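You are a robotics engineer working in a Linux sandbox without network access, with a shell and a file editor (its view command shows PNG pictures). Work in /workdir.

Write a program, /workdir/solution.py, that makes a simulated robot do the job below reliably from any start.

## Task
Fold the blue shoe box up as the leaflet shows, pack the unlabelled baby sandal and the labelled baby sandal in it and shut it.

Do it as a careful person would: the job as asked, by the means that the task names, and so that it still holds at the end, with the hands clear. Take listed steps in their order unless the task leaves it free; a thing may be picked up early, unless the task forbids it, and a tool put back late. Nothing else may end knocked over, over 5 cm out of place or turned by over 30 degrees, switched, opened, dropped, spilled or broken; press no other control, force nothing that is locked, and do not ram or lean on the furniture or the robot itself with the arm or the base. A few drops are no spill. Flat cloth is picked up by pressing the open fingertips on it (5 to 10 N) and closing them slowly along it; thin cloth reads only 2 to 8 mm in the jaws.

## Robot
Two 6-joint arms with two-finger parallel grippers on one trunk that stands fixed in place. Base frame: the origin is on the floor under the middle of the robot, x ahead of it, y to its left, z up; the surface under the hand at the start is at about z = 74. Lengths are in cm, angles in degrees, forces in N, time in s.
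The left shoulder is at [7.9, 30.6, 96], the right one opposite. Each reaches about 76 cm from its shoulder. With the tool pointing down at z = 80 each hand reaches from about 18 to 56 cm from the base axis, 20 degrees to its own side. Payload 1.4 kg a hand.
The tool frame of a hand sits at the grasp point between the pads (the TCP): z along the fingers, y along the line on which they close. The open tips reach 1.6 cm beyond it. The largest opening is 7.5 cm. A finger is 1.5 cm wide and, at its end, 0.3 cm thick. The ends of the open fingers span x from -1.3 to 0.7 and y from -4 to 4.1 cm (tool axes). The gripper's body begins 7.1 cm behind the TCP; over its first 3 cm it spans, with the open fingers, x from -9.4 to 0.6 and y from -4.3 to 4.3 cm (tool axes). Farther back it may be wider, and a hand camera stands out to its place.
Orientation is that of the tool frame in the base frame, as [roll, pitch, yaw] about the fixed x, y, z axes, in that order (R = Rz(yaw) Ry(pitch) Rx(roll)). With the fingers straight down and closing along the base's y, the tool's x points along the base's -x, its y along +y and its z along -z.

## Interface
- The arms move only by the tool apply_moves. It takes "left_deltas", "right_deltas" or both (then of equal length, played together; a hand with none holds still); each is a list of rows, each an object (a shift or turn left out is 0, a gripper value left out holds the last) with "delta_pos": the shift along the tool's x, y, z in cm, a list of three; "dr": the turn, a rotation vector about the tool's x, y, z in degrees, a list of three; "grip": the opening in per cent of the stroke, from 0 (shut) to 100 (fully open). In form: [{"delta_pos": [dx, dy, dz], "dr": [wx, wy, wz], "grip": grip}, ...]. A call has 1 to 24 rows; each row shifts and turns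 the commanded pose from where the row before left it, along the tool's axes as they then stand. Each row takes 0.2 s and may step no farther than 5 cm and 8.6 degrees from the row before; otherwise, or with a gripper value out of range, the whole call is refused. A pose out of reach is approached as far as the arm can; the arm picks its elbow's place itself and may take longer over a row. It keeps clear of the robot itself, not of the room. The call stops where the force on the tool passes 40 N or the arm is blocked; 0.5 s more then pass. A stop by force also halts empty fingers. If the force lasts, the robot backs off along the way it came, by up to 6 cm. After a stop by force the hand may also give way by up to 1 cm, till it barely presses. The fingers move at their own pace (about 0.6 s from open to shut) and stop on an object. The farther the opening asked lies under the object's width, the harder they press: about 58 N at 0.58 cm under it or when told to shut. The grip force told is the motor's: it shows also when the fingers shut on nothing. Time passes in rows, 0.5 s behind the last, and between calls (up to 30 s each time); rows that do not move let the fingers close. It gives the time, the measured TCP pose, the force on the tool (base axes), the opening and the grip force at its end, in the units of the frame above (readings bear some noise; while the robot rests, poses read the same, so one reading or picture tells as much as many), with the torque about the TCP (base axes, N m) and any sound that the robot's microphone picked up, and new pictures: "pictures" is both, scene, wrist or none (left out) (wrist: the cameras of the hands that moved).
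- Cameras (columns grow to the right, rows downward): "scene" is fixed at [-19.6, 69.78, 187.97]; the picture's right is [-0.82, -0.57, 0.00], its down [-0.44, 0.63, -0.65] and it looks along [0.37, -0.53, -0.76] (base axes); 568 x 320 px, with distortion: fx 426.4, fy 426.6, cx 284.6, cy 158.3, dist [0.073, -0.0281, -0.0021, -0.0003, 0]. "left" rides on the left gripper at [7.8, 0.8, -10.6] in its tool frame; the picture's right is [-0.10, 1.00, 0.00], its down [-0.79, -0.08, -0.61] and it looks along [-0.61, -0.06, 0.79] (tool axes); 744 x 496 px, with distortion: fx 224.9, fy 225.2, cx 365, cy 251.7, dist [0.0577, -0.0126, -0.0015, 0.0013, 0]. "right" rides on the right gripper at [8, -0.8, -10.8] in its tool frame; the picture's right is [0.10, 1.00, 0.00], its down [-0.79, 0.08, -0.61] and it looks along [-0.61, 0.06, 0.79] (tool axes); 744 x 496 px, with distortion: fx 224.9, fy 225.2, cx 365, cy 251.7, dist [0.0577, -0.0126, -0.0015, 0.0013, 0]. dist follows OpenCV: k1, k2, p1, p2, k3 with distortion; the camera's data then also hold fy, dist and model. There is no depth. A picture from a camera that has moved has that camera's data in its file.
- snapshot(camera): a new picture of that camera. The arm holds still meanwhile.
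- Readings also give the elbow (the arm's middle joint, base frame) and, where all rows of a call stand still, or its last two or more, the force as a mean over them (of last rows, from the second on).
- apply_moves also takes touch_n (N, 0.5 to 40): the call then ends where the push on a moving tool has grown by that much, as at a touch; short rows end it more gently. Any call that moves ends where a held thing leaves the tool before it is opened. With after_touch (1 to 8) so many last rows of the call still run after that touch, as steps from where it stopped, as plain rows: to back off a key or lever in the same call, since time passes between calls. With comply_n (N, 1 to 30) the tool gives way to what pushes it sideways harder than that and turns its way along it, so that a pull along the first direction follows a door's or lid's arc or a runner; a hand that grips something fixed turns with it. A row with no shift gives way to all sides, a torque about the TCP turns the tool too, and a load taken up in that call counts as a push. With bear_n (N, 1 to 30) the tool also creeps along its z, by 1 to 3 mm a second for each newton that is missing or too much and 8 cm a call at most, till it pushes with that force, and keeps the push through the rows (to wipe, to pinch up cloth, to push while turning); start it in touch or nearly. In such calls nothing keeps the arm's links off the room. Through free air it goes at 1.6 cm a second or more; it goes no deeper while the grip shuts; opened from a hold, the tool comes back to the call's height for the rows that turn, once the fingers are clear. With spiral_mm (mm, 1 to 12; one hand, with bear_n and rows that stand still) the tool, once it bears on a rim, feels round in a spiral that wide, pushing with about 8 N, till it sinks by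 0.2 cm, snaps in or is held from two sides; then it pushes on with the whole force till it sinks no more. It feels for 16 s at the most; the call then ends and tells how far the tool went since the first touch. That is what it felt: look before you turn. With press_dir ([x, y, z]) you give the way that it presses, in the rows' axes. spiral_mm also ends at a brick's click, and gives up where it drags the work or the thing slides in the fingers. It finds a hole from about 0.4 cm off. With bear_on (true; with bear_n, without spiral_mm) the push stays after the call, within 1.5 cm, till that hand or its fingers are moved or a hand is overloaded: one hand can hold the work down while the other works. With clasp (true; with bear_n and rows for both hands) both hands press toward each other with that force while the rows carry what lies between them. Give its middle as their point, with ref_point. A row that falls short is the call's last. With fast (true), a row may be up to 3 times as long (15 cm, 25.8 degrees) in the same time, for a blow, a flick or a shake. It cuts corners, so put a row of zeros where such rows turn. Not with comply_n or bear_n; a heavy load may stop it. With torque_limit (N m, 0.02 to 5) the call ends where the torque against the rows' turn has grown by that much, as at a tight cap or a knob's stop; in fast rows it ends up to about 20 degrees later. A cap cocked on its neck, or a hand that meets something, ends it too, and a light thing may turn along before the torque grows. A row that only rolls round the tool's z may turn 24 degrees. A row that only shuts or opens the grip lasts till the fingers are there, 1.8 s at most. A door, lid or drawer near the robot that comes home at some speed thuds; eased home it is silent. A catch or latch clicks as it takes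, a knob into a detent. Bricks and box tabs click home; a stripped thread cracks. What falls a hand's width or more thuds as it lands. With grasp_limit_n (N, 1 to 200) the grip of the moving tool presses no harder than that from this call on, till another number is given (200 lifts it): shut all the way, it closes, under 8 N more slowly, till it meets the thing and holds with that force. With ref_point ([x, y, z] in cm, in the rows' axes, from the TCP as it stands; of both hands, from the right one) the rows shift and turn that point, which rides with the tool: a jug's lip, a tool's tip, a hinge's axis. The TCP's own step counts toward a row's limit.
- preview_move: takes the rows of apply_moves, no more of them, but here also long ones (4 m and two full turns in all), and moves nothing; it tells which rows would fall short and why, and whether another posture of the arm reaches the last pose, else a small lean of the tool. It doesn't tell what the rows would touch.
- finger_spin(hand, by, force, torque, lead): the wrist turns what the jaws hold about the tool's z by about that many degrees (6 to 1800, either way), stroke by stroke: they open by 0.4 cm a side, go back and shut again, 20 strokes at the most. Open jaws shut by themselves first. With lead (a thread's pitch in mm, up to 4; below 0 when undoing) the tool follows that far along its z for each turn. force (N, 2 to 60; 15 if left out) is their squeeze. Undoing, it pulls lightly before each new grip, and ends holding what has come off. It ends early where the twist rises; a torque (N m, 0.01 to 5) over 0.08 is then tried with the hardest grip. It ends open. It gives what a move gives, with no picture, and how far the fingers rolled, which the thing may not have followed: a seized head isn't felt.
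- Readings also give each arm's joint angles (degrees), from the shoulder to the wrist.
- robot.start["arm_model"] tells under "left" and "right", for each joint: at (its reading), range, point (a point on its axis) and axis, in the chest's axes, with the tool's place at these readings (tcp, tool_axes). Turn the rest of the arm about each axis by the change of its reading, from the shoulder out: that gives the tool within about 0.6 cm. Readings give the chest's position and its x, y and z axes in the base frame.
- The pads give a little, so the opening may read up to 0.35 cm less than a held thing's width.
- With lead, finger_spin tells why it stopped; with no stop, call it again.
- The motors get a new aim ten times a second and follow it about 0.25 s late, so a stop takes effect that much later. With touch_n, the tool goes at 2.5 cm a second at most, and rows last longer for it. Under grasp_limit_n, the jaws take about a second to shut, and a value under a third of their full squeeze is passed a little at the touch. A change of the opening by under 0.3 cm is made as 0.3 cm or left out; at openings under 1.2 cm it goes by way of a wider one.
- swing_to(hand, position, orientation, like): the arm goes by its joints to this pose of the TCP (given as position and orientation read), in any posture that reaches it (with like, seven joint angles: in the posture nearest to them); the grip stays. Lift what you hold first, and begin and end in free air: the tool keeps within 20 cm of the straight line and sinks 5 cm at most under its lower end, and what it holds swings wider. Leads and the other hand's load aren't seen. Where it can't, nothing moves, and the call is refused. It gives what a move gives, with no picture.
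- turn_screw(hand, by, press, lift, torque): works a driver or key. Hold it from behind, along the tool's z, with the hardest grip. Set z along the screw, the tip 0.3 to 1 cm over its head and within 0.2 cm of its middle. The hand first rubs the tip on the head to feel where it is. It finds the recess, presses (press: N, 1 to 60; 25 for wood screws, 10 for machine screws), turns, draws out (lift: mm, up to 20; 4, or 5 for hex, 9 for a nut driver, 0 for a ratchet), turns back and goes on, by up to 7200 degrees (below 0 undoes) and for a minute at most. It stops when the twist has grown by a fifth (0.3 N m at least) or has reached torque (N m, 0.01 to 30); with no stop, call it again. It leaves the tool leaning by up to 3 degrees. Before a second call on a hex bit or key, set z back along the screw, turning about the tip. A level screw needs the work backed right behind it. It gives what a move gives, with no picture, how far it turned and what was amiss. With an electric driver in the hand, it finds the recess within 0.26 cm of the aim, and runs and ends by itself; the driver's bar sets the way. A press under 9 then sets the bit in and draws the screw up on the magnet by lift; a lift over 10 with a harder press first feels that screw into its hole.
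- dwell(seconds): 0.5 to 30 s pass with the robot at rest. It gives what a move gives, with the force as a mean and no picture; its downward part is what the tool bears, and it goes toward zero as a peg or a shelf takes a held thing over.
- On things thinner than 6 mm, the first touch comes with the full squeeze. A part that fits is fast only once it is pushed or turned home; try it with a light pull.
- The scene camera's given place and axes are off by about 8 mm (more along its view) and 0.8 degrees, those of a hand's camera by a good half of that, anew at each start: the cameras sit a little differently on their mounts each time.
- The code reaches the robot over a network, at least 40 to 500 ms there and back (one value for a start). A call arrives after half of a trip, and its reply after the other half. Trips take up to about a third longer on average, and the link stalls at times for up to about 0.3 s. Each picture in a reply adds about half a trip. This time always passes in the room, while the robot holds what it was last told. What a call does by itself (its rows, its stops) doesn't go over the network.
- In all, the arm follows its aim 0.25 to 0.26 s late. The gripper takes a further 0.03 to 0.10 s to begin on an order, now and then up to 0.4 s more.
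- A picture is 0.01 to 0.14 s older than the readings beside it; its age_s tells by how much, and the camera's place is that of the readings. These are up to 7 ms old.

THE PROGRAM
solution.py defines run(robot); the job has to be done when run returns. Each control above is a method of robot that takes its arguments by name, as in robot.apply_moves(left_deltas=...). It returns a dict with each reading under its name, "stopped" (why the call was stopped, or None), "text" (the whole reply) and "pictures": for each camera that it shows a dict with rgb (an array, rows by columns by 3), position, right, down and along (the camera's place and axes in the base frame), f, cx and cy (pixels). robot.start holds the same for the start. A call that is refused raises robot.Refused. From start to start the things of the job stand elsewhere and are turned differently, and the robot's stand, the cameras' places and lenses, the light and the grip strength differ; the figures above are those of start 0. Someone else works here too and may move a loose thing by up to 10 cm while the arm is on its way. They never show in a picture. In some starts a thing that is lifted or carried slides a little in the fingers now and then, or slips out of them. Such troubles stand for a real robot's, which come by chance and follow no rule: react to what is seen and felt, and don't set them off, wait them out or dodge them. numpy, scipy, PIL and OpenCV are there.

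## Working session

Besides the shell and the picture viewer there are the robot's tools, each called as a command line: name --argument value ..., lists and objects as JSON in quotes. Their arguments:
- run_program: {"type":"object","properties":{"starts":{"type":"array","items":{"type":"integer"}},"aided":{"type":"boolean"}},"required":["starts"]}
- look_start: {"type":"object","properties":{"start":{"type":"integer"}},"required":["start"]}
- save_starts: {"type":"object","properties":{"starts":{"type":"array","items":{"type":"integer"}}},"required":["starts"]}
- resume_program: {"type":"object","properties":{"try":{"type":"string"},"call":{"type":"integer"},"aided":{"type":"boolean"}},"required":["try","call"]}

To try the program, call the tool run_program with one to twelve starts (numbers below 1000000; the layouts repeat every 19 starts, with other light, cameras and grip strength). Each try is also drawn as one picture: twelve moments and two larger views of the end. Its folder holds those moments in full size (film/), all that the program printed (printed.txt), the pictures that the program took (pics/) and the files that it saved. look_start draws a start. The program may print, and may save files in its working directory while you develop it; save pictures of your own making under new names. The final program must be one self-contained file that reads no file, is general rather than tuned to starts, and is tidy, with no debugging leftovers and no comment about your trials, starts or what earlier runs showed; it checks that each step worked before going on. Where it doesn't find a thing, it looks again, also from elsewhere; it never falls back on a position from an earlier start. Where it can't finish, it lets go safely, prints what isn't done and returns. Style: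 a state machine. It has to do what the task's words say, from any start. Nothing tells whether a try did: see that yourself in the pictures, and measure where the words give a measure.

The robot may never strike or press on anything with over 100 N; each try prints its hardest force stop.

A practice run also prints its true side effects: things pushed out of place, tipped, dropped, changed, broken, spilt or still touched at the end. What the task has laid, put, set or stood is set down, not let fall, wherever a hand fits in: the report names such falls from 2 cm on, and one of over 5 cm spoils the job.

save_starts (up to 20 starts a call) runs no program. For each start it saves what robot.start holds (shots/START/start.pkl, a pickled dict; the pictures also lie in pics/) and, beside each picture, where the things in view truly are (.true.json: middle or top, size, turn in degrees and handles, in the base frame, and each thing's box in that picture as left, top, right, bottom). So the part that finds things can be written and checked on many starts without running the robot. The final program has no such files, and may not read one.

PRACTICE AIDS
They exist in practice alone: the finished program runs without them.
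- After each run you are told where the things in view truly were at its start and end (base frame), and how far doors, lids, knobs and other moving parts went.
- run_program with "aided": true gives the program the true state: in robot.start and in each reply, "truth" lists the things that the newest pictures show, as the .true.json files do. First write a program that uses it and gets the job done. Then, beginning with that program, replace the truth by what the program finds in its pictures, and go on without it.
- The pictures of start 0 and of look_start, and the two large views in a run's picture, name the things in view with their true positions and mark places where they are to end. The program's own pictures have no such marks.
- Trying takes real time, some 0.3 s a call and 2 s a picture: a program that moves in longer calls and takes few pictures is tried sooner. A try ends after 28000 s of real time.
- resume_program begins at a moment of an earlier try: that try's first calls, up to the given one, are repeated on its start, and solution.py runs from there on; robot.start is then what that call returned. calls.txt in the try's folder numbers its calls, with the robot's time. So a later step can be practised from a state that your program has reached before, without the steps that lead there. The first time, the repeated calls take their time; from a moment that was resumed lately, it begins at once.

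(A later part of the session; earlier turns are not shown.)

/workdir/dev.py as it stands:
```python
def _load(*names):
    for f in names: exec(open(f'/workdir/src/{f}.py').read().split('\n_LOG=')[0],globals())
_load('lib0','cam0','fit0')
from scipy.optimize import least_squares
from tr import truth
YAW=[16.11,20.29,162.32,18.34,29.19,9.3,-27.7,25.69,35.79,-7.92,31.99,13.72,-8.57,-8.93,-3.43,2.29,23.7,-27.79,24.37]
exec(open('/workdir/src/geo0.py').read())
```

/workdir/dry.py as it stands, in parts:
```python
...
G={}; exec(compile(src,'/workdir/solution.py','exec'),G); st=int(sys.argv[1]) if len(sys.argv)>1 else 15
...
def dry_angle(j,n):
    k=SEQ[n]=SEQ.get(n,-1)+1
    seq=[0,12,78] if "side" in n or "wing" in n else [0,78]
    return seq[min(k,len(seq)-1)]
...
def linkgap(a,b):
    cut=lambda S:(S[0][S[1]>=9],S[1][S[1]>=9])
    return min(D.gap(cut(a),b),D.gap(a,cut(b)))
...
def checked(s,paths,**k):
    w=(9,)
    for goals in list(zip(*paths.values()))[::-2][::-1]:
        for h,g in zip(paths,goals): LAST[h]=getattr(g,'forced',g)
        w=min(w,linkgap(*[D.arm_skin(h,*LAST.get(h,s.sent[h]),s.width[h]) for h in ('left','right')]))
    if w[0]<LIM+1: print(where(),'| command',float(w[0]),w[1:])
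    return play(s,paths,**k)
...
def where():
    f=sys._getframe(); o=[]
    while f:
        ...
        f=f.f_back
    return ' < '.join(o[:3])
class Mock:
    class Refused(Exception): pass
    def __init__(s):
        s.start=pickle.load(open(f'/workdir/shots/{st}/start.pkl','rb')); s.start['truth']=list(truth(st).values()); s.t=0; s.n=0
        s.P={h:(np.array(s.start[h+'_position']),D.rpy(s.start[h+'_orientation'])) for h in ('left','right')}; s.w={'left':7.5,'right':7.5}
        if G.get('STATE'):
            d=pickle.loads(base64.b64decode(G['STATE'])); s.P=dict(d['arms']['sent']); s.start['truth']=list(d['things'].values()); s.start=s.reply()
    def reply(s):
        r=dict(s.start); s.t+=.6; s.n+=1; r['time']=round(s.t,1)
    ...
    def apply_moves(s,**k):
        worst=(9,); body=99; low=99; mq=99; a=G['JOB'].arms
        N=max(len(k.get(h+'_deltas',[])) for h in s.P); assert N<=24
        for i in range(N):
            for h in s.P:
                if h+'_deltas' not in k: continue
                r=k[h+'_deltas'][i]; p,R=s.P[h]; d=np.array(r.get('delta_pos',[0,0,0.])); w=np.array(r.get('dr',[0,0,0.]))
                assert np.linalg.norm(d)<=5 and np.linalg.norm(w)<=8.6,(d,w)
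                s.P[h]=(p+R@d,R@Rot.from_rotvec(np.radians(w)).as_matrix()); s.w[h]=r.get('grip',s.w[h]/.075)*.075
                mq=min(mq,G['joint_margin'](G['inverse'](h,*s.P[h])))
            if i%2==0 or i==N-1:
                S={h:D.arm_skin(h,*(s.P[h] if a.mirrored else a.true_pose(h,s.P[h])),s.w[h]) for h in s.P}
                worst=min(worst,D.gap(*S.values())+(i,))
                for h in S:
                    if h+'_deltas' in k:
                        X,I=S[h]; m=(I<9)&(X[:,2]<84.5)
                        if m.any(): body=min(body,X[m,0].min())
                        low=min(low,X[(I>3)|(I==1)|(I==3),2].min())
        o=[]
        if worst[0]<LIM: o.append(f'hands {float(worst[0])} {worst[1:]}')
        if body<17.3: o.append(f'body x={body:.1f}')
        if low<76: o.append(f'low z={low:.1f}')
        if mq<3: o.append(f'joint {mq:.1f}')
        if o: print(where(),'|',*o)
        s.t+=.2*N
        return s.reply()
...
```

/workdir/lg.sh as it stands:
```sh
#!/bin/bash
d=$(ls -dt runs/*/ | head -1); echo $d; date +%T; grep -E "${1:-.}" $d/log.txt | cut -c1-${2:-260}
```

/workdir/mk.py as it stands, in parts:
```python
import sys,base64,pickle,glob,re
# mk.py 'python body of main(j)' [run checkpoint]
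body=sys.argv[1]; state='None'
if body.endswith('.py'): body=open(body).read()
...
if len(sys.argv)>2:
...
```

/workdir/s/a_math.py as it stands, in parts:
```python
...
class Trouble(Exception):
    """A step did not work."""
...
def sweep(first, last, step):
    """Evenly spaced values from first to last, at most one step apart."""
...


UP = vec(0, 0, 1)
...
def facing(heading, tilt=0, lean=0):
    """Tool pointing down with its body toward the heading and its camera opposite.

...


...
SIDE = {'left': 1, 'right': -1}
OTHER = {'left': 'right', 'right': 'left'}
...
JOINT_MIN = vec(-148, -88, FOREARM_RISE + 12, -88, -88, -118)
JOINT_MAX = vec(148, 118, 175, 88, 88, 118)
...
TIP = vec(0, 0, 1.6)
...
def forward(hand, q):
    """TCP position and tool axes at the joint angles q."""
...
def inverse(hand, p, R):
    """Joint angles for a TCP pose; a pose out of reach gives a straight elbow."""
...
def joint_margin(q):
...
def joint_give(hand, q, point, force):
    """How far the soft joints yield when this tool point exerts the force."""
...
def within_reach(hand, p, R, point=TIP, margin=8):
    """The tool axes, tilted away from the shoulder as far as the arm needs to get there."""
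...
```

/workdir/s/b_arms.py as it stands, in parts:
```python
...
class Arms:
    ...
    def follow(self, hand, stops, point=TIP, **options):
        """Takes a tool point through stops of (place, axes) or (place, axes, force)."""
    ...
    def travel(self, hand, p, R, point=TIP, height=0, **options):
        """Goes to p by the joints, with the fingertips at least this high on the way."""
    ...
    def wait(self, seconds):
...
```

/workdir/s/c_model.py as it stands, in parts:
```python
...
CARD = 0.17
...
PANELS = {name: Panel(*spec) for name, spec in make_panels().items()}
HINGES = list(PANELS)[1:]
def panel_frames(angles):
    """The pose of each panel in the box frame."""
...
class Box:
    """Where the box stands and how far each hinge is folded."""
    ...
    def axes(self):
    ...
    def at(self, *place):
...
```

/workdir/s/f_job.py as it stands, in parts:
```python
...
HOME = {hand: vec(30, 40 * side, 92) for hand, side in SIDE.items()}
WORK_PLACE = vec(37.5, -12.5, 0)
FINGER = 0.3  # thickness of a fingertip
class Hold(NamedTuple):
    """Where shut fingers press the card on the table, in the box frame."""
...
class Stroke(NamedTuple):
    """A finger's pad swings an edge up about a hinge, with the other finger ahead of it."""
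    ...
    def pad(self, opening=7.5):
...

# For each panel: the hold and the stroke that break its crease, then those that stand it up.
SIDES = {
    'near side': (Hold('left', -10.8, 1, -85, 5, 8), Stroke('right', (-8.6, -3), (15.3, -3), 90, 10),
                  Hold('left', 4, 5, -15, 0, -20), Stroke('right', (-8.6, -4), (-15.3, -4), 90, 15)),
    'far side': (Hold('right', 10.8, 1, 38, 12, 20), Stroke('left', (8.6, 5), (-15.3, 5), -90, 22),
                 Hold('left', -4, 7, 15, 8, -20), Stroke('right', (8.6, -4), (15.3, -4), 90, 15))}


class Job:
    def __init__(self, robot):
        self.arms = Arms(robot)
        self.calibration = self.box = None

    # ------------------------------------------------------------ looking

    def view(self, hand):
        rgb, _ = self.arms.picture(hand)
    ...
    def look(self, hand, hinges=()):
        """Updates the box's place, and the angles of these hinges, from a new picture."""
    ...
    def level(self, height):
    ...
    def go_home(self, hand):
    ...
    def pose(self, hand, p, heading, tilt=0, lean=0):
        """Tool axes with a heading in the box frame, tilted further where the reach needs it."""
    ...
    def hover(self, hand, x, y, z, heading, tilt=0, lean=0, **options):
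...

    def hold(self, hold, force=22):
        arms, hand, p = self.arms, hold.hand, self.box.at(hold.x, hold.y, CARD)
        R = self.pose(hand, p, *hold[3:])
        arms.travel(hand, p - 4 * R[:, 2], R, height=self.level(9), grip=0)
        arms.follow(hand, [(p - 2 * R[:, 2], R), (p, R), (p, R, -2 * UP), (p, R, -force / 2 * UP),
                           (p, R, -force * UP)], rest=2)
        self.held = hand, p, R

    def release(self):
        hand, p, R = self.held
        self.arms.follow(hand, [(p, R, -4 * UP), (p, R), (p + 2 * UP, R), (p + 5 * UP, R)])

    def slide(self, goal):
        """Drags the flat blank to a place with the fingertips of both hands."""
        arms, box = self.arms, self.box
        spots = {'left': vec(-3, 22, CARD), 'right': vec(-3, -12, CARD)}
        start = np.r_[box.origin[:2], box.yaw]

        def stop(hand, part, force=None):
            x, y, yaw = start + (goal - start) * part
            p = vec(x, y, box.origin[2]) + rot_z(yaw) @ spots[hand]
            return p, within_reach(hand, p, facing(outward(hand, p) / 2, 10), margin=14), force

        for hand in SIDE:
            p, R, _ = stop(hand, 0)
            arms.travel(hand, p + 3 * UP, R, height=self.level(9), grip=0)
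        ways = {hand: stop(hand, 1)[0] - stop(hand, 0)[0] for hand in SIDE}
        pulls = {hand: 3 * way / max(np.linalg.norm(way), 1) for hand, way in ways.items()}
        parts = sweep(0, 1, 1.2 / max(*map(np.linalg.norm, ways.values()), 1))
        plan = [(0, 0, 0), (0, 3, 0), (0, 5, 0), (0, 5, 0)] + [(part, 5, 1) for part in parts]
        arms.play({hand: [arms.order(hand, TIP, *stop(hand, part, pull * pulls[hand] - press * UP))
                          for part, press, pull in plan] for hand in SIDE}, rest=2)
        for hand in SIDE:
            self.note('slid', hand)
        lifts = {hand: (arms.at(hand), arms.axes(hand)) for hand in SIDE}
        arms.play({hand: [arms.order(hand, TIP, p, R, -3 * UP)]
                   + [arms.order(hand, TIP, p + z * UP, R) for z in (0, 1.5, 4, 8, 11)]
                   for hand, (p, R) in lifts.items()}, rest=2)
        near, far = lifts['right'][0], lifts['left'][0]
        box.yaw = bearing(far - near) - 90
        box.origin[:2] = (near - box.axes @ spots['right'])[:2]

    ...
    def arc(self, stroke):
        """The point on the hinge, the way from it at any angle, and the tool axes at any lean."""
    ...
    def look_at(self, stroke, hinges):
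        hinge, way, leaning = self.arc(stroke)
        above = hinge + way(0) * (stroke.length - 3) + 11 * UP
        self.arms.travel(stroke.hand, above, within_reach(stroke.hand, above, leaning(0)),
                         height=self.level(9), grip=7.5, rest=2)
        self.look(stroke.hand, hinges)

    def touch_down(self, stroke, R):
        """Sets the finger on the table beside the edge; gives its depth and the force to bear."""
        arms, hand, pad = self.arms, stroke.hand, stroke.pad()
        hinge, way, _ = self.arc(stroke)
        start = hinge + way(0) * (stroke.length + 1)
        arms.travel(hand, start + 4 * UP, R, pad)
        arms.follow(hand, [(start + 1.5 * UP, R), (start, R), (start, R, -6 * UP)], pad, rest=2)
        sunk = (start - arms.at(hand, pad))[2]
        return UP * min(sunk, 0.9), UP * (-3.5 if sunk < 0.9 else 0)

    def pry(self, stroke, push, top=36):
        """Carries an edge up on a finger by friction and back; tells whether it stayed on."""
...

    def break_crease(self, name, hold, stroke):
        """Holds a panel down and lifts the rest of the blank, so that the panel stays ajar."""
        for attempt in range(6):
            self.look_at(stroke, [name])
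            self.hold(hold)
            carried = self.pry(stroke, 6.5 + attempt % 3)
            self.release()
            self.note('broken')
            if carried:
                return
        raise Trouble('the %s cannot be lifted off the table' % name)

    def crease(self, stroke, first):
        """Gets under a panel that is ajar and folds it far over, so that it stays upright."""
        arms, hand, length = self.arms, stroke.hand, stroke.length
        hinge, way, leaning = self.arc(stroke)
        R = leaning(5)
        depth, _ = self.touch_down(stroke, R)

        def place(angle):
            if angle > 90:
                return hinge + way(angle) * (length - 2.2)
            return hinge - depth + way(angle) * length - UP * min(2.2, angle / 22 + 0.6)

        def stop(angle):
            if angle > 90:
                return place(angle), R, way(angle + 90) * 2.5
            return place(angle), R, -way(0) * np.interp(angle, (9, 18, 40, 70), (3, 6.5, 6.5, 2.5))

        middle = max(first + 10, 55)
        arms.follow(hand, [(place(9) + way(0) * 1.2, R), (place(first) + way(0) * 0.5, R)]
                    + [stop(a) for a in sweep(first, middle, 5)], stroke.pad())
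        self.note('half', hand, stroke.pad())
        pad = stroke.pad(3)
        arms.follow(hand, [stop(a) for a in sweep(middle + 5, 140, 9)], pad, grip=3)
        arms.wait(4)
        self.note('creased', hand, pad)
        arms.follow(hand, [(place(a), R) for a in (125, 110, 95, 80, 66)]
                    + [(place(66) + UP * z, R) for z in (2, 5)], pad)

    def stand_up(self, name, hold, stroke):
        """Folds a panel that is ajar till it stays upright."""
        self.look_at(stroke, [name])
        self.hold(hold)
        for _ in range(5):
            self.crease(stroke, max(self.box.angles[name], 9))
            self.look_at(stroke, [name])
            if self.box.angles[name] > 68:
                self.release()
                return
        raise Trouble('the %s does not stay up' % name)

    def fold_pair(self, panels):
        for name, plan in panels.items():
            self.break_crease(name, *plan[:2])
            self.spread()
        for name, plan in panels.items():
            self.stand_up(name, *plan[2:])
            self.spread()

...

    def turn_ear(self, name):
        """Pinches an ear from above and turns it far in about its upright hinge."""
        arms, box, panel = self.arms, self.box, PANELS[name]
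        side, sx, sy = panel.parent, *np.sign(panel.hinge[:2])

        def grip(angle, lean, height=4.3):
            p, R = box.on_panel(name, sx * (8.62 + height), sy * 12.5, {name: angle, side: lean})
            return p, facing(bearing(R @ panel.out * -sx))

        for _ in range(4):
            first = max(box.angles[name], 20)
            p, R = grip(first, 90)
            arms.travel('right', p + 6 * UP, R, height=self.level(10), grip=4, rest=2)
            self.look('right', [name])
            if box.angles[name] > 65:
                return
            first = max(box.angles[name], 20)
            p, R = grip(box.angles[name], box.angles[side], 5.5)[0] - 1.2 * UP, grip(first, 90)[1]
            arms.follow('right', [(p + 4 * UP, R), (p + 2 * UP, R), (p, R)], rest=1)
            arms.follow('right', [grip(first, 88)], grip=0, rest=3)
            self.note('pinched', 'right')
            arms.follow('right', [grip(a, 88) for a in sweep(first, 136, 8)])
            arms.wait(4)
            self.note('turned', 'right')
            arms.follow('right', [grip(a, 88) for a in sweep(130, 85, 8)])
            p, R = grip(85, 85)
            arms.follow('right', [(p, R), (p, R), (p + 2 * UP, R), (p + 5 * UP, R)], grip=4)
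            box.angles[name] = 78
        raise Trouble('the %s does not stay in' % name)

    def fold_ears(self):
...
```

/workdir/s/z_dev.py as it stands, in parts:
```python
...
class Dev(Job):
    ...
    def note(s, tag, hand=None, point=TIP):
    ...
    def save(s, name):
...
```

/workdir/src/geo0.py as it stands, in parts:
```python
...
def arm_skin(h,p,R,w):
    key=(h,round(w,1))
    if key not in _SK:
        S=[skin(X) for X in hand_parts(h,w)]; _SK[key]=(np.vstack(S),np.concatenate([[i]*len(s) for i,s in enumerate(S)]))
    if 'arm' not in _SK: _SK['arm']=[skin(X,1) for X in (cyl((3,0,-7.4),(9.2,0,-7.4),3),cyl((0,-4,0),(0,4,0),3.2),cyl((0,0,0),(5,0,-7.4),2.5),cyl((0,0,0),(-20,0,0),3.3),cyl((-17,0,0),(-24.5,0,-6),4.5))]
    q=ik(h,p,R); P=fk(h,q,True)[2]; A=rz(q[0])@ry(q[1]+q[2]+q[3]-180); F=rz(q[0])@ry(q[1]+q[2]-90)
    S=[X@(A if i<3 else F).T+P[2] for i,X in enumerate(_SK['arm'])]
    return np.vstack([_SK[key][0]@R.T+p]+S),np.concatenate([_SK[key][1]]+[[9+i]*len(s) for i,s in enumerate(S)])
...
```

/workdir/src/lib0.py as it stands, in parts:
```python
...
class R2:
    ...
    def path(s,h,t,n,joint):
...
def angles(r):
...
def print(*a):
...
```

```bash
cd /workdir && sed -i 's/cyl((0,0,0),(-20,0,0),3.3)/cyl((0,0,0),(-20,0,0),4.3)/' src/geo0.py && cat > hopt.py <<'EOF'
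# offline search for holder poses
import sys,glob,numpy as np,itertools
import dev as D
from scipy.spatial import cKDTree
for f in sorted(glob.glob('s/[a-f]_*.py')): exec(open(f).read())
J=Job.__new__(Job); XS=(37.5,42.5); Y0=-12.5
def setx(x):
    global C
    C=J.box=Box(x,Y0,0,74)
setx(37.5)
def skins(hand,p,R,pt,w,F=None):
    q=inverse(hand,p-R@pt,R); a=D.arm_skin(hand,p-R@pt,R,w)
    if F is None: return a,a,q
    q=q+joint_give(hand,q,pt,F); return a,D.arm_skin(hand,*forward(hand,q),w),q
def cloud(hand,stops):
    S=[skins(hand,*s) for s in stops]; Q=np.array([s[2] for s in S])
    m=np.minimum(Q-JOINT_MIN,JOINT_MAX-Q).min(0); body=min(X[(I<9)&(X[:,2]<84.5),0].min() if ((I<9)&(X[:,2]<84.5)).any() else 99 for (X,I),_,_ in S)
    return dict(info='m%.0f(j%d) body%.1f'%(m.min(),m.argmin(),body),true=cKDTree(np.vstack([s[0][0] for s in S])[::2]),cmd=cKDTree(np.vstack([s[1][0] for s in S])[::2]),link=cKDTree(np.vstack([s[1][0][s[1][1]>=9] for s in S])))
def card(states):
    out=[]
    for A in states:
        F=panel_frames({**C.angles,**A}); p0,R0=F[A['flat']] if 'flat' in A else F['base']
        for n,(p,R) in F.items():
            P=PANELS[n]; g=np.array([[x,y,0] for x in np.arange(-15.3,15.4,.6) for y in np.arange(-23,39,.6)]); g=np.vstack([g[(g@P.normals.T<=P.limits).all(1)],P.rim])
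            X=(g@R.T+p-p0)@R0; out.append(X[X[:,2]>1.5]+C.origin)
    return np.vstack(out)
def look_stop(s):
    h,way,ln=J.arc(s); ab=h+way(0)*(s.length-3)+9*UP; return [(ab,within_reach(s.hand,ab,ln(0)),TIP,7.5)]
def pry_cloud(s,turn=.25,top=36):
    h,way,ln=J.arc(s)
    return cloud(s.hand,look_stop(s)+[(h+way(a)*(s.length+g),ln(3-a*turn),s.pad(),7.5,-way(a)*f) for a,g,f in ((0,1,0),(3,0,7),(12,0,7),(24,0,7),(top,0,7),(top,0,0))])
def crease_cloud(s):
    h,way,ln=J.arc(s); L=s.length; R=ln(5)
    return cloud(s.hand,look_stop(s)+[(h+way(a)*r,R,s.pad(w),w,-way(0)*f) for a,r,w,f in ((0,L+1.3,7.5,0),(20,L-1,7.5,6.5),(45,L-1.5,7.5,6.5),(75,4.5,3,2.5),(105,4.5,3,2.5),(140,4.5,3,2),(66,10,3,0))])
def lift_cloud(s,top=42):
    h,way,ln=J.arc(s)
    return cloud(s.hand,[(h+way(a)*s.length+UP*z,ln(-a/6),TIP,w) for a,z,w in ((0,11,5),(0,4,5),(15,4,0),(30,4,0),(top,4,0))])
def search(hand,make,states,xs,ys,heads,tilts=(0,10,20),leans=(-20,-10,0,10,20),show=2,force=20):
    res={}; infos=[]
    for X0 in XS:
        setx(X0); T=make(); K=cKDTree(card(states)); infos.append(T['info'])
        for key in (itertools.product(xs,ys,heads,tilts,leans) if X0==XS[0] else sorted(res,key=lambda k:-res[k][0][0])[:40]):
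            x,y,h,t,l=key; p=C.at(x,y,.17); R=within_reach(hand,p,facing(h,t,l)); mq=min(joint_margin(inverse(hand,p+z*UP-R@TIP,R)) for z in (0,4))
            if mq<5: continue
            (X,I),(Xc,_),q=skins(hand,p,R,TIP,0,-force*UP); X=X[::3]; I=I[::3]; Xc=Xc[::3]
            if X[(I<9)&(X[:,2]<84.5),0].min()<18.5 or joint_margin(q)<3: continue
            d=lambda T,X:min(T.query(X,distance_upper_bound=6)[0].min(),6)
            g=d(T['true'],X); c=min(d(T['link'],Xc),d(T['cmd'],Xc[I>=9]),d(T['link'],X),d(T['cmd'],X[I>=9])); k=d(K,X)
            low=X[(I!=0)&(I!=2),2].min()-74
            res.setdefault(key,[]).append((min(g,4,c)+min(k,2.5)+min(low,2)-.02*np.hypot(t,l),g,c,k,mq))
    print('  ',*infos)
    for key in sorted((k for k in res if len(res[k])==len(XS)),key=lambda k:-min(r[0] for r in res[k]))[:show]: print('     Hold',hand,key,'hand %.1f cmd %.1f card %.1f margin %.0f'%tuple(np.min(res[key],0)[1:]))
sw=lambda n,base={}:[{**base,n:a} for a in (30,60,90,110,135)]
tl=lambda n,base={}:[{**base,n:a,'flat':n} for a in (20,42)]
LH=(-110,-90,-70,-50,-30,-10,10,30,60); RH=tuple(-x for x in LH)
def go(s,cl,states,xs,ys,**k):
    print(cl.__name__,tuple(s)); h=OTHER[s.hand]; search(h,lambda:cl(s),states,xs,ys,LH if h=='left' else RH,**k)
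EOF
cat > h2.py <<'EOF'
from hopt import *
if sys.argv[1]=='a':
  go(Stroke('right',(-8.6,-3),(15.3,-3),90,15),pry_cloud,tl('near side'),(-10.8,),(1,))
  go(Stroke('right',(-8.6,-4),(-15.3,-4),90,15),crease_cloud,sw('near side'),(4,),(5,))
  go(Stroke('left',(8.6,6),(-8.6,6),-90,10),lift_cloud,tl('far side',{'near side':60}),(10.8,),(-5,))
  go(Stroke('right',(8.6,-6),(-8.6,-6),90,10),lift_cloud,tl('far side',{'near side':60}),(10.8,),(6,))
  go(Stroke('right',(8.6,-4),(15.3,-4),90,15),crease_cloud,sw('far side',{'near side':80}),(-3,),(7,))
else:
  S={'near side':90,'far side':90,**{n:88 for n in HINGES if 'ear' in n.split()},'front wall':90,'wall top':90,'inner wall':90}
  go(Stroke('left',(-8.23,27),(14.2,27),-90,15),pry_cloud,tl('near wing',S),(-10.4,),(23,))
  go(Stroke('left',(-8.23,28),(-14.2,28),-90,15),crease_cloud,sw('near wing',S),(5,),(18,))
  go(Stroke('right',(-8.23,24.5),(-14.2,24.5),90,15),crease_cloud,sw('near wing',S),(5,),(31,))
  go(Stroke('right',(8.23,24),(-8.23,24),90,10),lift_cloud,tl('far wing',{**S,'near wing':60}),(10.4,),(30,))
  go(Stroke('left',(8.23,29),(-8.23,29),-90,10),lift_cloud,tl('far wing',{**S,'near wing':60}),(10.4,),(20,))
  go(Stroke('left',(8.23,28.5),(14.2,28.5),-90,15),crease_cloud,sw('far wing',{**S,'near wing':80}),(-3,),(18,))
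EOF
export OMP_NUM_THREADS=1; time (python3 h2.py a > /tmp/a.txt & python3 h2.py b > /tmp/b.txt; wait); cat /tmp/a.txt /tmp/b.txt
```

```text
pry_cloud ('right', (-8.6, -3), (15.3, -3), 90, 15)
   m27(j3) body42.7 m15(j3) body47.7
     Hold left (-10.8, 1, -90, 0, 20) hand 4.1 cmd 4.1 card 3.7 margin 35
     Hold left (-10.8, 1, -90, 10, 20) hand 4.6 cmd 4.6 card 3.7 margin 54
crease_cloud ('right', (-8.6, -4), (-15.3, -4), 90, 15)
   m23(j2) body17.7 m34(j2) body22.7
     Hold left (4, 5, -10, 0, -20) hand 4.1 cmd 5.9 card 2.3 margin 9
     Hold left (4, 5, -30, 0, -20) hand 4.1 cmd 5.5 card 2.2 margin 7
lift_cloud ('left', (8.6, 6), (-8.6, 6), -90, 10)
   m9(j3) body24.3 m-12(j2) body29.3
     Hold right (10.8, -5, -60, 0, 10) hand 3.6 cmd 3.6 card 2.5 margin 42
     Hold right (10.8, -5, -60, 0, 0) hand 2.6 cmd 2.6 card 2.9 margin 22
lift_cloud ('right', (8.6, -6), (-8.6, -6), 90, 10)
   m23(j3) body24.3 m19(j3) body29.3
     Hold left (10.8, 6, -90, 10, -10) hand 5.8 cmd 5.8 card 2.5 margin 6
     Hold left (10.8, 6, -90, 10, 0) hand 4.0 cmd 4.0 card 2.3 margin 6
crease_cloud ('right', (8.6, -4), (15.3, -4), 90, 15)
   m21(j3) body38.0 m4(j3) body43.0
     Hold left (-3, 7, 30, 0, -20) hand 3.9 cmd 3.9 card 2.0 margin 43
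     Hold left (-3, 7, 10, 10, -20) hand 3.3 cmd 3.4 card 2.3 margin 63
pry_cloud ('left', (-8.23, 27), (14.2, 27), -90, 15)
   m30(j3) body41.6 m19(j3) body46.6
     Hold right (-10.4, 23, 90, 0, -20) hand 4.4 cmd 4.4 card 3.9 margin 38
     Hold right (-10.4, 23, 90, 10, -20) hand 5.1 cmd 5.1 card 2.7 margin 55
crease_cloud ('left', (-8.23, 28), (-14.2, 28), -90, 15)
   m27(j2) body18.8 m37(j2) body23.8
     Hold right (5, 18, 50, 0, 20) hand 4.4 cmd 4.8 card 2.4 margin 6
     Hold right (5, 18, 10, 0, 10) hand 4.1 cmd 4.4 card 2.1 margin 7
crease_cloud ('right', (-8.23, 24.5), (-14.2, 24.5), 90, 15)
   m39(j3) body18.8 m23(j2) body23.8
     Hold left (5, 31, -10, 0, -20) hand 2.4 cmd 1.4 card 6.0 margin 30
     Hold left (5, 31, -50, 20, -20) hand 3.1 cmd 1.5 card 6.0 margin 35
lift_cloud ('right', (8.23, 24), (-8.23, 24), 90, 10)
   m-12(j2) body24.7 m-12(j2) body29.7
     Hold left (10.4, 30, 60, 0, 0) hand 0.1 cmd 0.1 card 3.0 margin 23
     Hold left (10.4, 30, -70, 0, 0) hand 0.0 cmd 0.0 card 3.0 margin 18
lift_cloud ('left', (8.23, 29), (-8.23, 29), -90, 10)
   m24(j3) body24.7 m20(j3) body29.7
     Hold right (10.4, 20, 110, 20, 0) hand 3.8 cmd 3.8 card 0.5 margin 7
     Hold right (10.4, 20, 10, 0, 0) hand 4.0 cmd 4.1 card 0.0 margin 9
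crease_cloud ('left', (8.23, 28.5), (14.2, 28.5), -90, 15)
   m21(j3) body37.7 m6(j3) body42.7
     Hold right (-3, 18, 110, 20, -20) hand 3.0 cmd 3.8 card 1.9 margin 62
     Hold right (-3, 18, -10, 10, 20) hand 2.8 cmd 2.9 card 1.8 margin 63
real	0m15.304s
user	0m25.084s
sys	0m0.434s
```

```bash
cd /workdir && cat > h2.py <<'EOF'
from hopt import *
if sys.argv[1]=='a':
  for t in (20,28): go(Stroke('left',(8.6,5),(-8.6,5),-90,t),lift_cloud,tl('far side',{'near side':60}),(10.8,),(-4,))
  go(Stroke('right',(8.6,-4),(15.3,-4),90,5),crease_cloud,sw('far side',{'near side':80}),(-3,),(7,))
  go(Stroke('right',(8.6,-5),(15.3,-5),-90,-10),crease_cloud,sw('far side',{'near side':80}),(-3,),(5,))
else:
  S={'near side':90,'far side':90,**{n:88 for n in HINGES if 'ear' in n.split()},'front wall':90,'wall top':90,'inner wall':90}
  for t in (20,28,34): go(Stroke('right',(8.23,24),(-8.23,24),90,t),lift_cloud,tl('far wing',{**S,'near wing':60}),(10.4,),(30,))
EOF
export OMP_NUM_THREADS=1; time (python3 h2.py a > /tmp/a.txt & python3 h2.py b > /tmp/b.txt; wait); cat /tmp/a.txt /tmp/b.txt
```

```text
lift_cloud ('left', (8.6, 5), (-8.6, 5), -90, 20)
   m24(j3) body24.2 m12(j3) body29.2
     Hold right (10.8, -4, -60, 0, 0) hand 4.2 cmd 4.2 card 2.9 margin 21
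     Hold right (10.8, -4, -60, 0, 10) hand 3.9 cmd 5.4 card 2.5 margin 42
lift_cloud ('left', (8.6, 5), (-8.6, 5), -90, 28)
   m35(j3) body24.1 m26(j3) body29.1
     Hold right (10.8, -4, -60, 0, 0) hand 6.0 cmd 6.0 card 2.9 margin 21
     Hold right (10.8, -4, -60, 0, -10) hand 5.9 cmd 5.3 card 3.1 margin 11
crease_cloud ('right', (8.6, -4), (15.3, -4), 90, 5)
   m16(j3) body38.0 m-12(j2) body43.0
     Hold left (-3, 7, 30, 0, -20) hand 2.4 cmd 2.5 card 2.0 margin 43
     Hold left (-3, 7, 30, 10, -20) hand 2.2 cmd 2.8 card 1.7 margin 43
crease_cloud ('right', (8.6, -5), (15.3, -5), -90, -10)
   m21(j5) body37.4 m11(j3) body42.4
     Hold left (-3, 5, -110, 0, 20) hand 5.1 cmd 4.4 card 0.1 margin 52
     Hold left (-3, 5, -90, 10, 20) hand 4.0 cmd 3.4 card 0.3 margin 53
lift_cloud ('right', (8.23, 24), (-8.23, 24), 90, 20)
   m18(j3) body24.5 m-12(j2) body29.5
     Hold left (10.4, 30, 60, 0, -10) hand 1.9 cmd 1.8 card 2.8 margin 43
     Hold left (10.4, 30, -50, 20, -20) hand 2.1 cmd 2.1 card 3.1 margin 21
lift_cloud ('right', (8.23, 24), (-8.23, 24), 90, 28)
   m33(j3) body24.4 m16(j2) body29.4
     Hold left (10.4, 30, -50, 20, -20) hand 4.8 cmd 4.2 card 3.1 margin 21
     Hold left (10.4, 30, 60, 0, -10) hand 3.2 cmd 3.7 card 2.8 margin 43
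lift_cloud ('right', (8.23, 24), (-8.23, 24), 90, 34)
   m42(j3) body24.3 m31(j2) body29.3
     Hold left (10.4, 30, 60, 0, 0) hand 4.7 cmd 4.1 card 3.0 margin 23
     Hold left (10.4, 30, -70, 20, -20) hand 5.1 cmd 4.2 card 3.4 margin 8
real	0m8.976s
user	0m16.744s
sys	0m0.152s
```

```bash
cd /workdir && python3 - <<'EOF'
s=open('s/f_job.py').read()
a=s.index("# For each panel: the hold"); b=s.index("class Job:")
s=s[:a]+'''# For each panel: the hold and the stroke that break its crease, then those that stand it up.
STANCES = {
    'near side': (Hold('left', -10.8, 1, -90, 10, 20), Stroke('right', (-8.6, -3), (15.3, -3), 90, 15),
                  Hold('left', 4, 5, -10, 0, -20), Stroke('right', (-8.6, -4), (-15.3, -4), 90, 15)),
    'far side': (Hold('right', 10.8, -4, -60, 0, 5), Stroke('left', (8.6, 5), (-8.6, 5), -90, 26),
                 Hold('left', -3, 7, 30, 0, -20), Stroke('right', (8.6, -4), (15.3, -4), 90, 15)),
    'near wing': (Hold('right', -10.4, 23, 90, 5, -20), Stroke('left', (-8.2, 27), (14.2, 27), -90, 15),
                  Hold('right', 5, 18, 50, 0, 20), Stroke('left', (-8.2, 28), (-14.2, 28), -90, 15)),
    'far wing': (Hold('left', 10.4, 30, 60, 0, -5), Stroke('right', (8.2, 25), (-8.2, 25), 90, 29),
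                 Hold('right', -3, 18, 110, 20, -20), Stroke('left', (8.2, 28), (14.2, 28), -90, 15))}


'''+s[b:]
a=s.index("    def hold(self, hold"); b=s.index("    def slide(self")
s=s[:a]+'''    def hold(self, hold, force=22):
        arms, hand = self.arms, hold.hand
        self.hover(hand, hold.x, hold.y, 9, *hold[3:], grip=0, rest=2)
        self.look(hand)
        p = self.box.at(hold.x, hold.y, CARD)
        R = self.pose(hand, p, *hold[3:])
        arms.follow(hand, [(p + 6 * UP, R), (p + 3.5 * UP, R), (p + 1.5 * UP, R), (p, R)]
                    + [(p, R, -part * force * UP) for part in (0.1, 0.5, 1)], rest=2)
        self.held = hand, p, R

    def release(self):
        """Takes the free hand away, then the one that holds."""
        hand, p, R = self.held
        self.go_home(OTHER[hand])
        self.arms.follow(hand, [(p, R, -4 * UP), (p, R), (p + 2 * UP, R), (p + 5 * UP, R)])
        self.go_home(hand)

'''+s[b:]
a=s.index("    def break_crease"); b=s.index("    def crease(self")
s=s[:a]+'''    def lift(self, stroke, handle, top=42):
        """Pinches the upright panel at the stroke's edge and swings the blank up by it."""
        arms, hand = self.arms, stroke.hand
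        hinge, way, leaning = self.arc(stroke)

        def stop(angle, fold, height=4):
            return (hinge + way(angle) * stroke.length + way(angle + fold) * height,
                    leaning(90 - angle - fold), way(angle + 90) * np.clip(angle / 3, 0, 3))

        def carried(angle):
            return stop(angle, np.interp(angle, (0, top), (85, 55)))

        fold = self.box.angles[handle]
        mouth, R = stop(0, fold, 5.5)[0], leaning(5)
        arms.travel(hand, mouth + 4 * UP, R, height=self.level(9), grip=5)
        arms.follow(hand, [(mouth + 1.5 * UP, R), (mouth - 1.5 * UP, R)], rest=1)
        arms.follow(hand, [carried(0)], grip=0, rest=4)
        self.note('pinched', hand)
        arms.follow(hand, [carried(a) for a in sweep(0, top, 4)])
        arms.wait(3)
        self.note('lifted', hand)
        arms.follow(hand, [carried(a) for a in sweep(top - 4, 1, 4)])
        arms.follow(hand, [carried(1)] * 3 + [stop(1, 85, z) for z in (6, 8, 11)], grip=5)

    def break_crease(self, name, hold, stroke):
        """Holds a panel down and lifts the rest of the blank, so that the panel stays ajar."""
        for attempt in range(6):
            self.hold(hold)
            if name.startswith('far'):
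                handle = name.replace('far', 'near')
                self.look_at(stroke, [handle])
                carried = self.lift(stroke, handle) or True
            else:
                self.look_at(stroke, [])
                carried = self.pry(stroke, 6.5 + attempt % 3)
            self.release()
            self.note('broken')
            if carried:
                return
        raise Trouble('the %s cannot be lifted off the table' % name)

'''+s[b:]
a=s.index("    def stand_up"); b=s.index("    def turn_ear")
s=s[:a]+'''    def stand_up(self, name, hold, stroke):
        """Folds a panel that is ajar till it stays upright."""
        self.hold(hold)
        self.look_at(stroke, [name])
        for _ in range(4):
            self.crease(stroke, max(self.box.angles[name], 9))
            self.look_at(stroke, [name])
            if self.box.angles[name] > 68:
                self.release()
                return
        raise Trouble('the %s does not stay up' % name)

    def fold_panel(self, name):
        self.break_crease(name, *STANCES[name][:2])
        self.save('ajar_' + name.replace(' ', '_'))
        self.stand_up(name, *STANCES[name][2:])
        self.save('up_' + name.replace(' ', '_'))

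'''+s[b:]
s=s.replace("(stroke.length - 3) + 11 * UP","(stroke.length - 2) + 11 * UP")
open('s/f_job.py','w').write(s)
s=open('dry.py').read()
s=s.replace('''seq=[0,12,78] if "side" in n or "wing" in n else [0,78]''','''seq=[12,78] if "side" in n or "wing" in n else [0,78]''')
s=s.replace("worst=(9,); body=99;","worst=(9,); cw=(9,); K=cardtree(); body=99;")
s=s.replace("                        low=min(low","                        m=(I!=0)&(I!=2); d=K.query(X[m],distance_upper_bound=3)[0]; cw=min(cw,(round(d.min(),1),h,D.PART[I[m][d.argmin()]]))\n                        low=min(low")
s=s.replace("        if body<17.3","        if cw[0]<1.2: o.append(f'card {float(cw[0])} {cw[1:]}')\n        if body<17.3")
s=s.replace("class Mock:",'''GRID={n:(lambda g:np.vstack([g[(g@P.normals.T<=P.limits).all(1)],P.rim]))(np.array([[x,y,0] for x in np.arange(-15.3,15.4,.6) for y in np.arange(-23,39,.6)])) for n,P in G['PANELS'].items()}
def cardtree():
    b=G['JOB'].box
    if b is None: return cKDTree(np.zeros((1,3)))
    return cKDTree(np.vstack([(GRID[n]@R.T+p)@b.axes.T+b.origin for n,(p,R) in G['panel_frames'](b.angles).items()]))
class Mock:''')
open('dry.py','w').write(s)
EOF
cat > m1.py <<'EOF'
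def main(j):
    for h in SIDE: j.go_home(h)
    for n in STANCES: j.fold_panel(n)
EOF
python3 mk.py m1.py 024 placed; python3 dry.py 15 2 | head -30
```

```text
runs/024_start15 ['25 54.0 s apply_moves']
hold:772 < stand_up:945 < fold_panel:958 | card 0.2 ('right', 'plate')
release:780 < stand_up:951 < fold_panel:958 | card 0.2 ('right', 'plate')
go_home:755 < release:781 < stand_up:951 | joint 2.4
look_at:833 < break_crease:904 < fold_panel:956 | hands 0.3 ('cam', 'f2lo', 14)
lift:892 < break_crease:905 < fold_panel:956 | command 1.9 ('fore', 'plate')
lift:895 < break_crease:905 < fold_panel:956 | command 2.6 ('fore', 'plate')
hold:772 < stand_up:945 < fold_panel:958 | card 0.8 ('right', 'plate')
release:780 < stand_up:951 < fold_panel:958 | card 0.8 ('right', 'plate')
dry ok 109 calls 283 s
```

```bash
cd /workdir && cat > m1.py <<'EOF'
def main(j):
    for h in SIDE: j.go_home(h)
    for n in ('near side', 'far side'): j.fold_panel(n)
    j.fold_ears(); j.save('ears')
EOF
python3 mk.py m1.py 024 placed; python3 dry.py 15 2 | head -30
```

```text
runs/024_start15 ['25 54.0 s apply_moves']
turn_ear:979 far back ear < fold_ears:994 | command 2.7 ('phi', 'cam')
dry ok 93 calls 233 s
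```

resume_program --try "024_start15" --call 25 --aided true

```text
start 15: the program ran to its end; ended at 106 s after 24 calls; force stops 1, the hardest at 40 N; side effects: bx box left side is still touched; picture: runs/035_start15/film.png
truly, at the start (base frame, cm): blue shoe box middle [36.0, -11.9, 74.1], turned 2.0 degrees; unlabelled baby sandal middle [31.0, 37.4, 76.6], turned -78.0 degrees; blue shoe box inside top [36.0, -11.7, 74.2], turned 2.0 degrees; labelled baby sandal middle [30.4, -47.1, 76.6], turned 114.0 degrees; folded child t-shirt middle [35.1, 60.8, 79.1], turned -90.0 degrees; blue shoe box lid flap middle [34.5, 23.9, 74.1], turned to 0.0 degrees (shut 90.0, open 0.0); folded child t-shirt middle [35.3, 61.5, 77.1], turned -89.0 degrees; folded child t-shirt middle [34.1, 60.9, 75.0], turned -91.0 degrees; tape dispenser middle [-7.0, -73.0, 99.6], turned -160.0 degrees; blue shoe box lid middle [35.0, 12.5, 74.1], turned to -0.0 degrees (shut 90.0, open 0.0); blue shoe box left lid wing middle [24.1, 12.4, 74.1], turned to -0.0 degrees (shut 90.0, open 0.0); blue shoe box inner wall middle [36.8, -31.4, 74.1], turned to -0.0 degrees (shut 90.0, open 0.0); blue shoe box left front ear middle [24.5, -24.1, 74.1], turned to -0.0 degrees (shut 90.0, open 0.0); blue shoe box wall top middle [36.6, -27.9, 74.1], turned to -0.0 degrees (shut 90.0, open 0.0); blue shoe box right lid wing middle [45.8, 13.3, 74.1], turned to 0.0 degrees (shut 90.0, open 0.0); blue shoe box front wall middle [36.5, -24.3, 74.1], turned to -0.0 degrees (shut 90.0, open 0.0)
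truly, at the end (base frame, cm): blue shoe box middle [36.2, -11.2, 74.1], turned -1.0 degrees; unlabelled baby sandal middle [31.0, 37.4, 76.6], turned -78.0 degrees; blue shoe box inside top [36.2, -11.0, 74.3], turned -1.0 degrees; labelled baby sandal middle [30.4, -47.1, 76.6], turned 114.0 degrees; blue shoe box right side middle [48.1, -11.3, 74.1], turned to -0.0 degrees (shut 90.0, open 0.0); blue shoe box left side middle [24.2, -11.0, 74.2], turned to 1.6 degrees (shut 90.0, open 0.0); blue shoe box left back ear middle [24.4, 0.7, 74.2], turned to 0.5 degrees (shut 90.0, open 0.0); blue shoe box right front ear middle [48.0, -23.1, 74.1], turned to 0.0 degrees (shut 90.0, open 0.0); blue shoe box right back ear middle [48.3, 0.4, 74.1], turned to 0.0 degrees (shut 90.0, open 0.0); blue shoe box back wall middle [36.4, 1.2, 74.1], turned to 0.0 degrees (shut 90.0, open 0.0); blue shoe box front wall middle [36.0, -23.6, 74.1], turned to 0.0 degrees (shut 90.0, open 0.0); blue shoe box wall top middle [36.0, -27.2, 74.1], turned to 0.1 degrees (shut 90.0, open 0.0); blue shoe box left lid wing middle [25.7, 13.7, 74.2], turned to 1.2 degrees (shut 90.0, open 0.0); blue shoe box inner wall middle [35.9, -30.8, 74.1], turned to -0.0 degrees (shut 90.0, open 0.0); leaflet middle [70.5, -8.8, 87.3], turned -92.0 degrees; blue shoe box lid middle [36.5, 13.2, 74.1], turned to 0.0 degrees (shut 90.0, open 0.0)
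truly, parts that move: blue shoe box lid flap turns from 90 (shut) to 0 (open) degrees: 0 at the start, -0.2 to 0.1 on the way, -0.2 at the end; blue shoe box lid turns from 90 (shut) to 0 (open) degrees: -0 at the start, -0.1 to 0.1 on the way, 0 at the end; blue shoe box left lid wing turns from 90 (shut) to 0 (open) degrees: -0 at the start, -0 to 1.2 on the way, 1.2 at the end; blue shoe box inner wall turns from 90 (shut) to 0 (open) degrees: -0 at the start, -0 to -0 on the way, -0 at the end; blue shoe box left front ear turns from 90 (shut) to 0 (open) degrees: -0 at the start, -0 to 0.3 on the way, 0.3 at the end; blue shoe box wall top turns from 90 (shut) to 0 (open) degrees: -0 at the start, -0 to 0.2 on the way, 0.1 at the end; blue shoe box right lid wing turns from 90 (shut) to 0 (open) degrees: 0 at the start, 0 to 0.3 on the way, 0.3 at the end; blue shoe box front wall turns from 90 (shut) to 0 (open) degrees: -0 at the start, -0 to 0.1 on the way, 0 at the end
```

```bash
cd /workdir && ./lg.sh . 200 | head -70
```

```text
runs/035_start15/
02:20:12
look 3 l 63.4 (128, 0.49) off (-0.1 0.7 1.0) box (37.2 -13.0 1.9) err (-0.7 -0.6 0.9)  | dA 
!! STOP 66.2 None ["row 8 (row 8: the arm would meet the robot's body; short by 0.3 cm and 0.0 degrees)"]
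look 4 r 70.0 (180, 0.35) off (0.2 -1.7 -1.0) box (38.3 -12.4 1.6) err (0.4 -0.0 0.6)  | dA 
## pushed 0.13 75.5 tip (14.9 -3.3 0.1) lag (-6.9 -0.7 -2.5) w 7.48 (37.9 -12.4 1.0 0.0) 
## pried 77.5 tip (14.7 -3.3 3.2) lag (-5.9 -0.5 -1.3) w 7.5 (37.8 -12.4 1.0 7.0) NS=7 BW=2 FS=4
## pried 80.3 tip (5.8 -4.0 11.3) lag (-0.7 0.1 0.1) w 7.44 (37.9 -12.4 1.0 2.0) 
!! STOP 87.3 None ["row 1 (row 1: the arm would meet the robot's body; short by 1.9 cm and 3.0 degrees)"]
## broken 92.5 (36.8 -11.3 -1.0 0.0) NS=6
look 5 l 97.5 (91, 0.57) off (-0.3 0.6 0.4) box (36.0 -12.2 -0.7) err (-0.8 -0.9 0.3)  | dA 
!! STOP 98.9 None ["row 1 (row 1: the arm would meet the robot's body; short by 0.3 cm and 0.0 degrees)"]
look 6 r 102.7 (184, 0.32) off (-0.2 -1.7 -0.0) box (36.4 -11.2 -0.7) err (0.3 0.0 0.3)  | dA 
!! STOP 106.0 stopped in row 4 (right hand): the force on the tool passed its limit at 40 N (the readings are from after the stop); the commanded pose is now the measured one []
!! EXC lf.robot.apply_moves(**{k: v[i:i + 24] for k, v in rows.items()},
              ~~~~~~~~~~~~~~~~~~~~~~^^^^^^^^^^^^^^^^^^^^^^^^^^^^^^^^^^^^^^^^^^^^^
                                     **options))
                                     ^^^^^^^^^^
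  File "solution.py", line 1020, in call
    return s.absorb(getattr(s.r, name)(**k))
           ~~~~~~~~^^^^^^^^^^^^^^^^^^^^^^^^^
  File "solution.py", line 1013, in absorb
    if s.__dict__.get('stops', 0) > 3: raise RuntimeError('too many stops')
                                       ^^^^^^^^^^^^^^^^^^^^^^^^^^^^^^^^^^^^
RuntimeError: too many stops
```

```bash
cd /workdir && tail -12 runs/035_start15/calls.txt; cat > fm.py <<'EOF'
import cv2,glob,sys,os,numpy as np
d=sorted(glob.glob('/workdir/runs/*/'),key=os.path.getmtime)[-1] if len(sys.argv)<3 else glob.glob(f'/workdir/runs/{sys.argv[2]}*/')[0]
f=sorted(glob.glob(d+'film/*')); ids=[int(x) for x in sys.argv[1].split(',')]; T=[]
for i in ids:
    im=cv2.imread(f[i]); im=cv2.resize(im[40:340,120:480],None,fx=1.3,fy=1.3); cv2.putText(im,os.path.basename(f[i]),(4,16),0,.5,(0,255,255),1); T.append(im)
while len(T)%3 and len(T)>3: T.append(T[0]*0)
cv2.imwrite('/workdir/v/a.png',np.vstack([np.hstack(T[i:i+3]) for i in range(0,len(T),3)])); print([os.path.basename(x) for x in f])
EOF
python3 fm.py 4,5,11
```

```text
38 81.5 s apply_moves
39 82.9 s apply_moves
40 86.3 s apply_moves
41 87.3 s apply_moves
42 92.5 s apply_moves
43 97.5 s apply_moves
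44 97.8 s snapshot
45 98.9 s apply_moves
46 102.7 s apply_moves
47 103.0 s snapshot
48 104.4 s apply_moves
49 106.0 s apply_moves
['00_52s.png', '01_58s.png', '02_64s.png', '03_70s.png', '04_75s.png', '05_82s.png', '06_82s.png', '07_87s.png', '08_93s.png', '09_98s.png', '10_103s.png', '11_106s.png']
```

View /workdir/v/a.png

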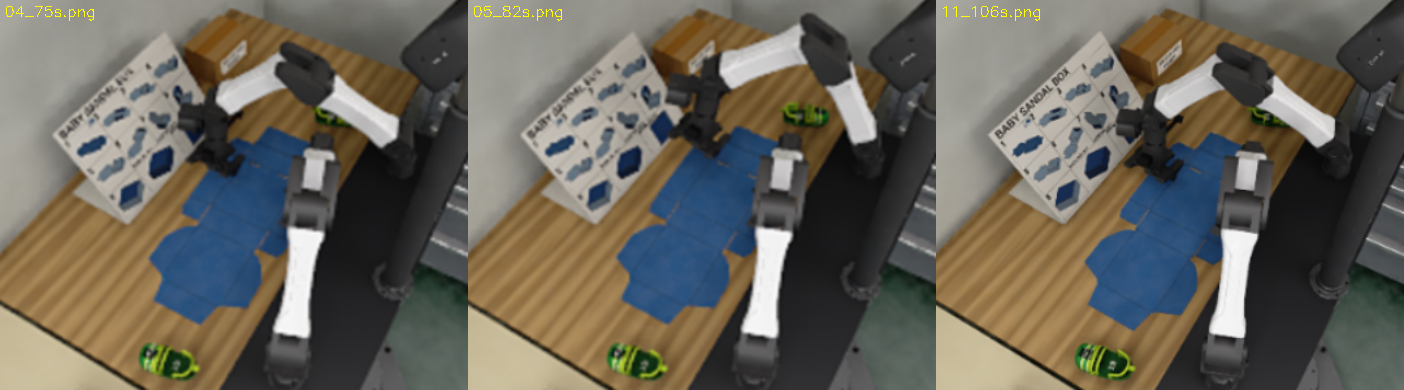

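```bash
cd /workdir && python3 - <<'EOF'
s=open('s/f_job.py').read()
s=s.replace("Hold('left', -10.8, 1, -90, 10, 20), Stroke('right', (-8.6, -3), (15.3, -3), 90, 15)","Hold('left', -10.8, 1, -90, 10, 8), Stroke('right', (-8.6, -3), (15.3, -3), 90, 12)")
s=s.replace('''        arms.follow(hand, [(p + 6 * UP, R), (p + 3.5 * UP, R), (p + 1.5 * UP, R), (p, R)]
                    + [(p, R, -part * force * UP) for part in (0.1, 0.5, 1)], rest=2)
''','''        arms.follow(hand, landing(p, R, force), rest=2)
''')
s=s.replace('''        arms.travel(hand, start + 4 * UP, R, pad)
        arms.follow(hand, [(start + 1.5 * UP, R), (start, R), (start, R, -6 * UP)], pad, rest=2)
''','''        arms.travel(hand, start + 6 * UP, R, pad)
        arms.follow(hand, landing(start, R, 6), pad, rest=2)
''')
s=s.replace('''class Job:
''','''def landing(p, R, force):
    """Stops that come down gently on p and then press on it."""
    return ([(p + z * UP, R) for z in (6, 3.8, 2.4, 1.6, 1, 0.5, 0)]
            + [(p, R, -push * UP) for push in (2, 4, 7, 11, 16) if push < force]
            + [(p, R, -force * UP)])


class Job:
''')
open('s/f_job.py','w').write(s)
s=open('dry.py').read()
s=s.replace("""        w=min(w,linkgap(*[D.arm_skin(h,*LAST.get(h,s.sent[h]),s.width[h]) for h in ('left','right')]))
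""","""        S={h:D.arm_skin(h,*LAST.get(h,s.sent[h]),s.width[h]) for h in ('left','right')}; w=min(w,linkgap(*S.values()))
        for h in paths: X,I=S[h]; b=min(b,X[(I<9)&(X[:,2]<84.5),0].min(initial=99))
    if b<18: print(where(),'| command body %.1f'%b)
""").replace("    w=(9,)\n","    w=(9,); b=99\n")
open('dry.py','w').write(s)
EOF
cp solution.py /tmp/old.py; python3 dry.py 15 2 | head -4; python3 mk.py m1.py 024 placed; python3 dry.py 15 2 | head -30
```

```text
hold:772 < break_crease:901 < fold_panel:956 | command body 16.7
touch_down:843 < crease:920 < stand_up:948 | command body 17.8
hold:772 < stand_up:945 < fold_panel:958 | command body 17.6
turn_ear:979 far back ear < fold_ears:994 | command 2.7 ('phi', 'cam')
runs/024_start15 ['25 54.0 s apply_moves']
touch_down:849 < crease:926 < stand_up:954 | command body 17.8
hold:779 < stand_up:951 < fold_panel:964 | command body 17.6
turn_ear:985 far back ear < fold_ears:1000 | command 2.7 ('phi', 'cam')
dry ok 93 calls 243 s
```

```bash
cd /workdir && sed -i 's/WORK_PLACE = vec(37.5/WORK_PLACE = vec(39.5/' s/f_job.py && sed -i 's/XS=(37.5,42.5)/XS=(39.5,42.5)/' hopt.py && python3 mk.py m1.py 028 placed; python3 dry.py 15 2 | head -30
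```

```text
runs/028_start15 ['30 62.4 s apply_moves']
orkdir/solution.py", line 951, in stand_up
    self.hold(hold)
    ~~~~~~~~~^^^^^^
  File "/workdir/solution.py", line 779, in hold
    arms.follow(hand, landing(p, R, force), rest=2)
    ~~~~~~~~~~~^^^^^^^^^^^^^^^^^^^^^^^^^^^^^^^^^^^^
  File "/workdir/solution.py", line 263, in follow
    return self.play({hand: [self.order(hand, point, *stop) for stop in stops]}, **options)
                             ~~~~~~~~~~^^^^^^^^^^^^^^^^^^^^
  File "/workdir/dry.py", line 18, in noforce
    o=Pose(order(s,hand,point,p,R,force*np.array([1,1,0]) if os.environ.get('SLIP') and force is not None else None))
           ~~~~~^^^^^^^^^^^^^^^^^^^^^^^^^^^^^^^^^^^^^^^^^^^^^^^^^^^^^^^^^^^^^^^^^^^^^^^^^^^^^^^^^^^^^^^^^^^^^^^^^^^^
  File "/workdir/solution.py", line 226, in order
    raise Trouble('the %s hand cannot reach %s' % (self.real(hand), p.round()))
Trouble: the left hand cannot reach [44. -7. 80.]
```

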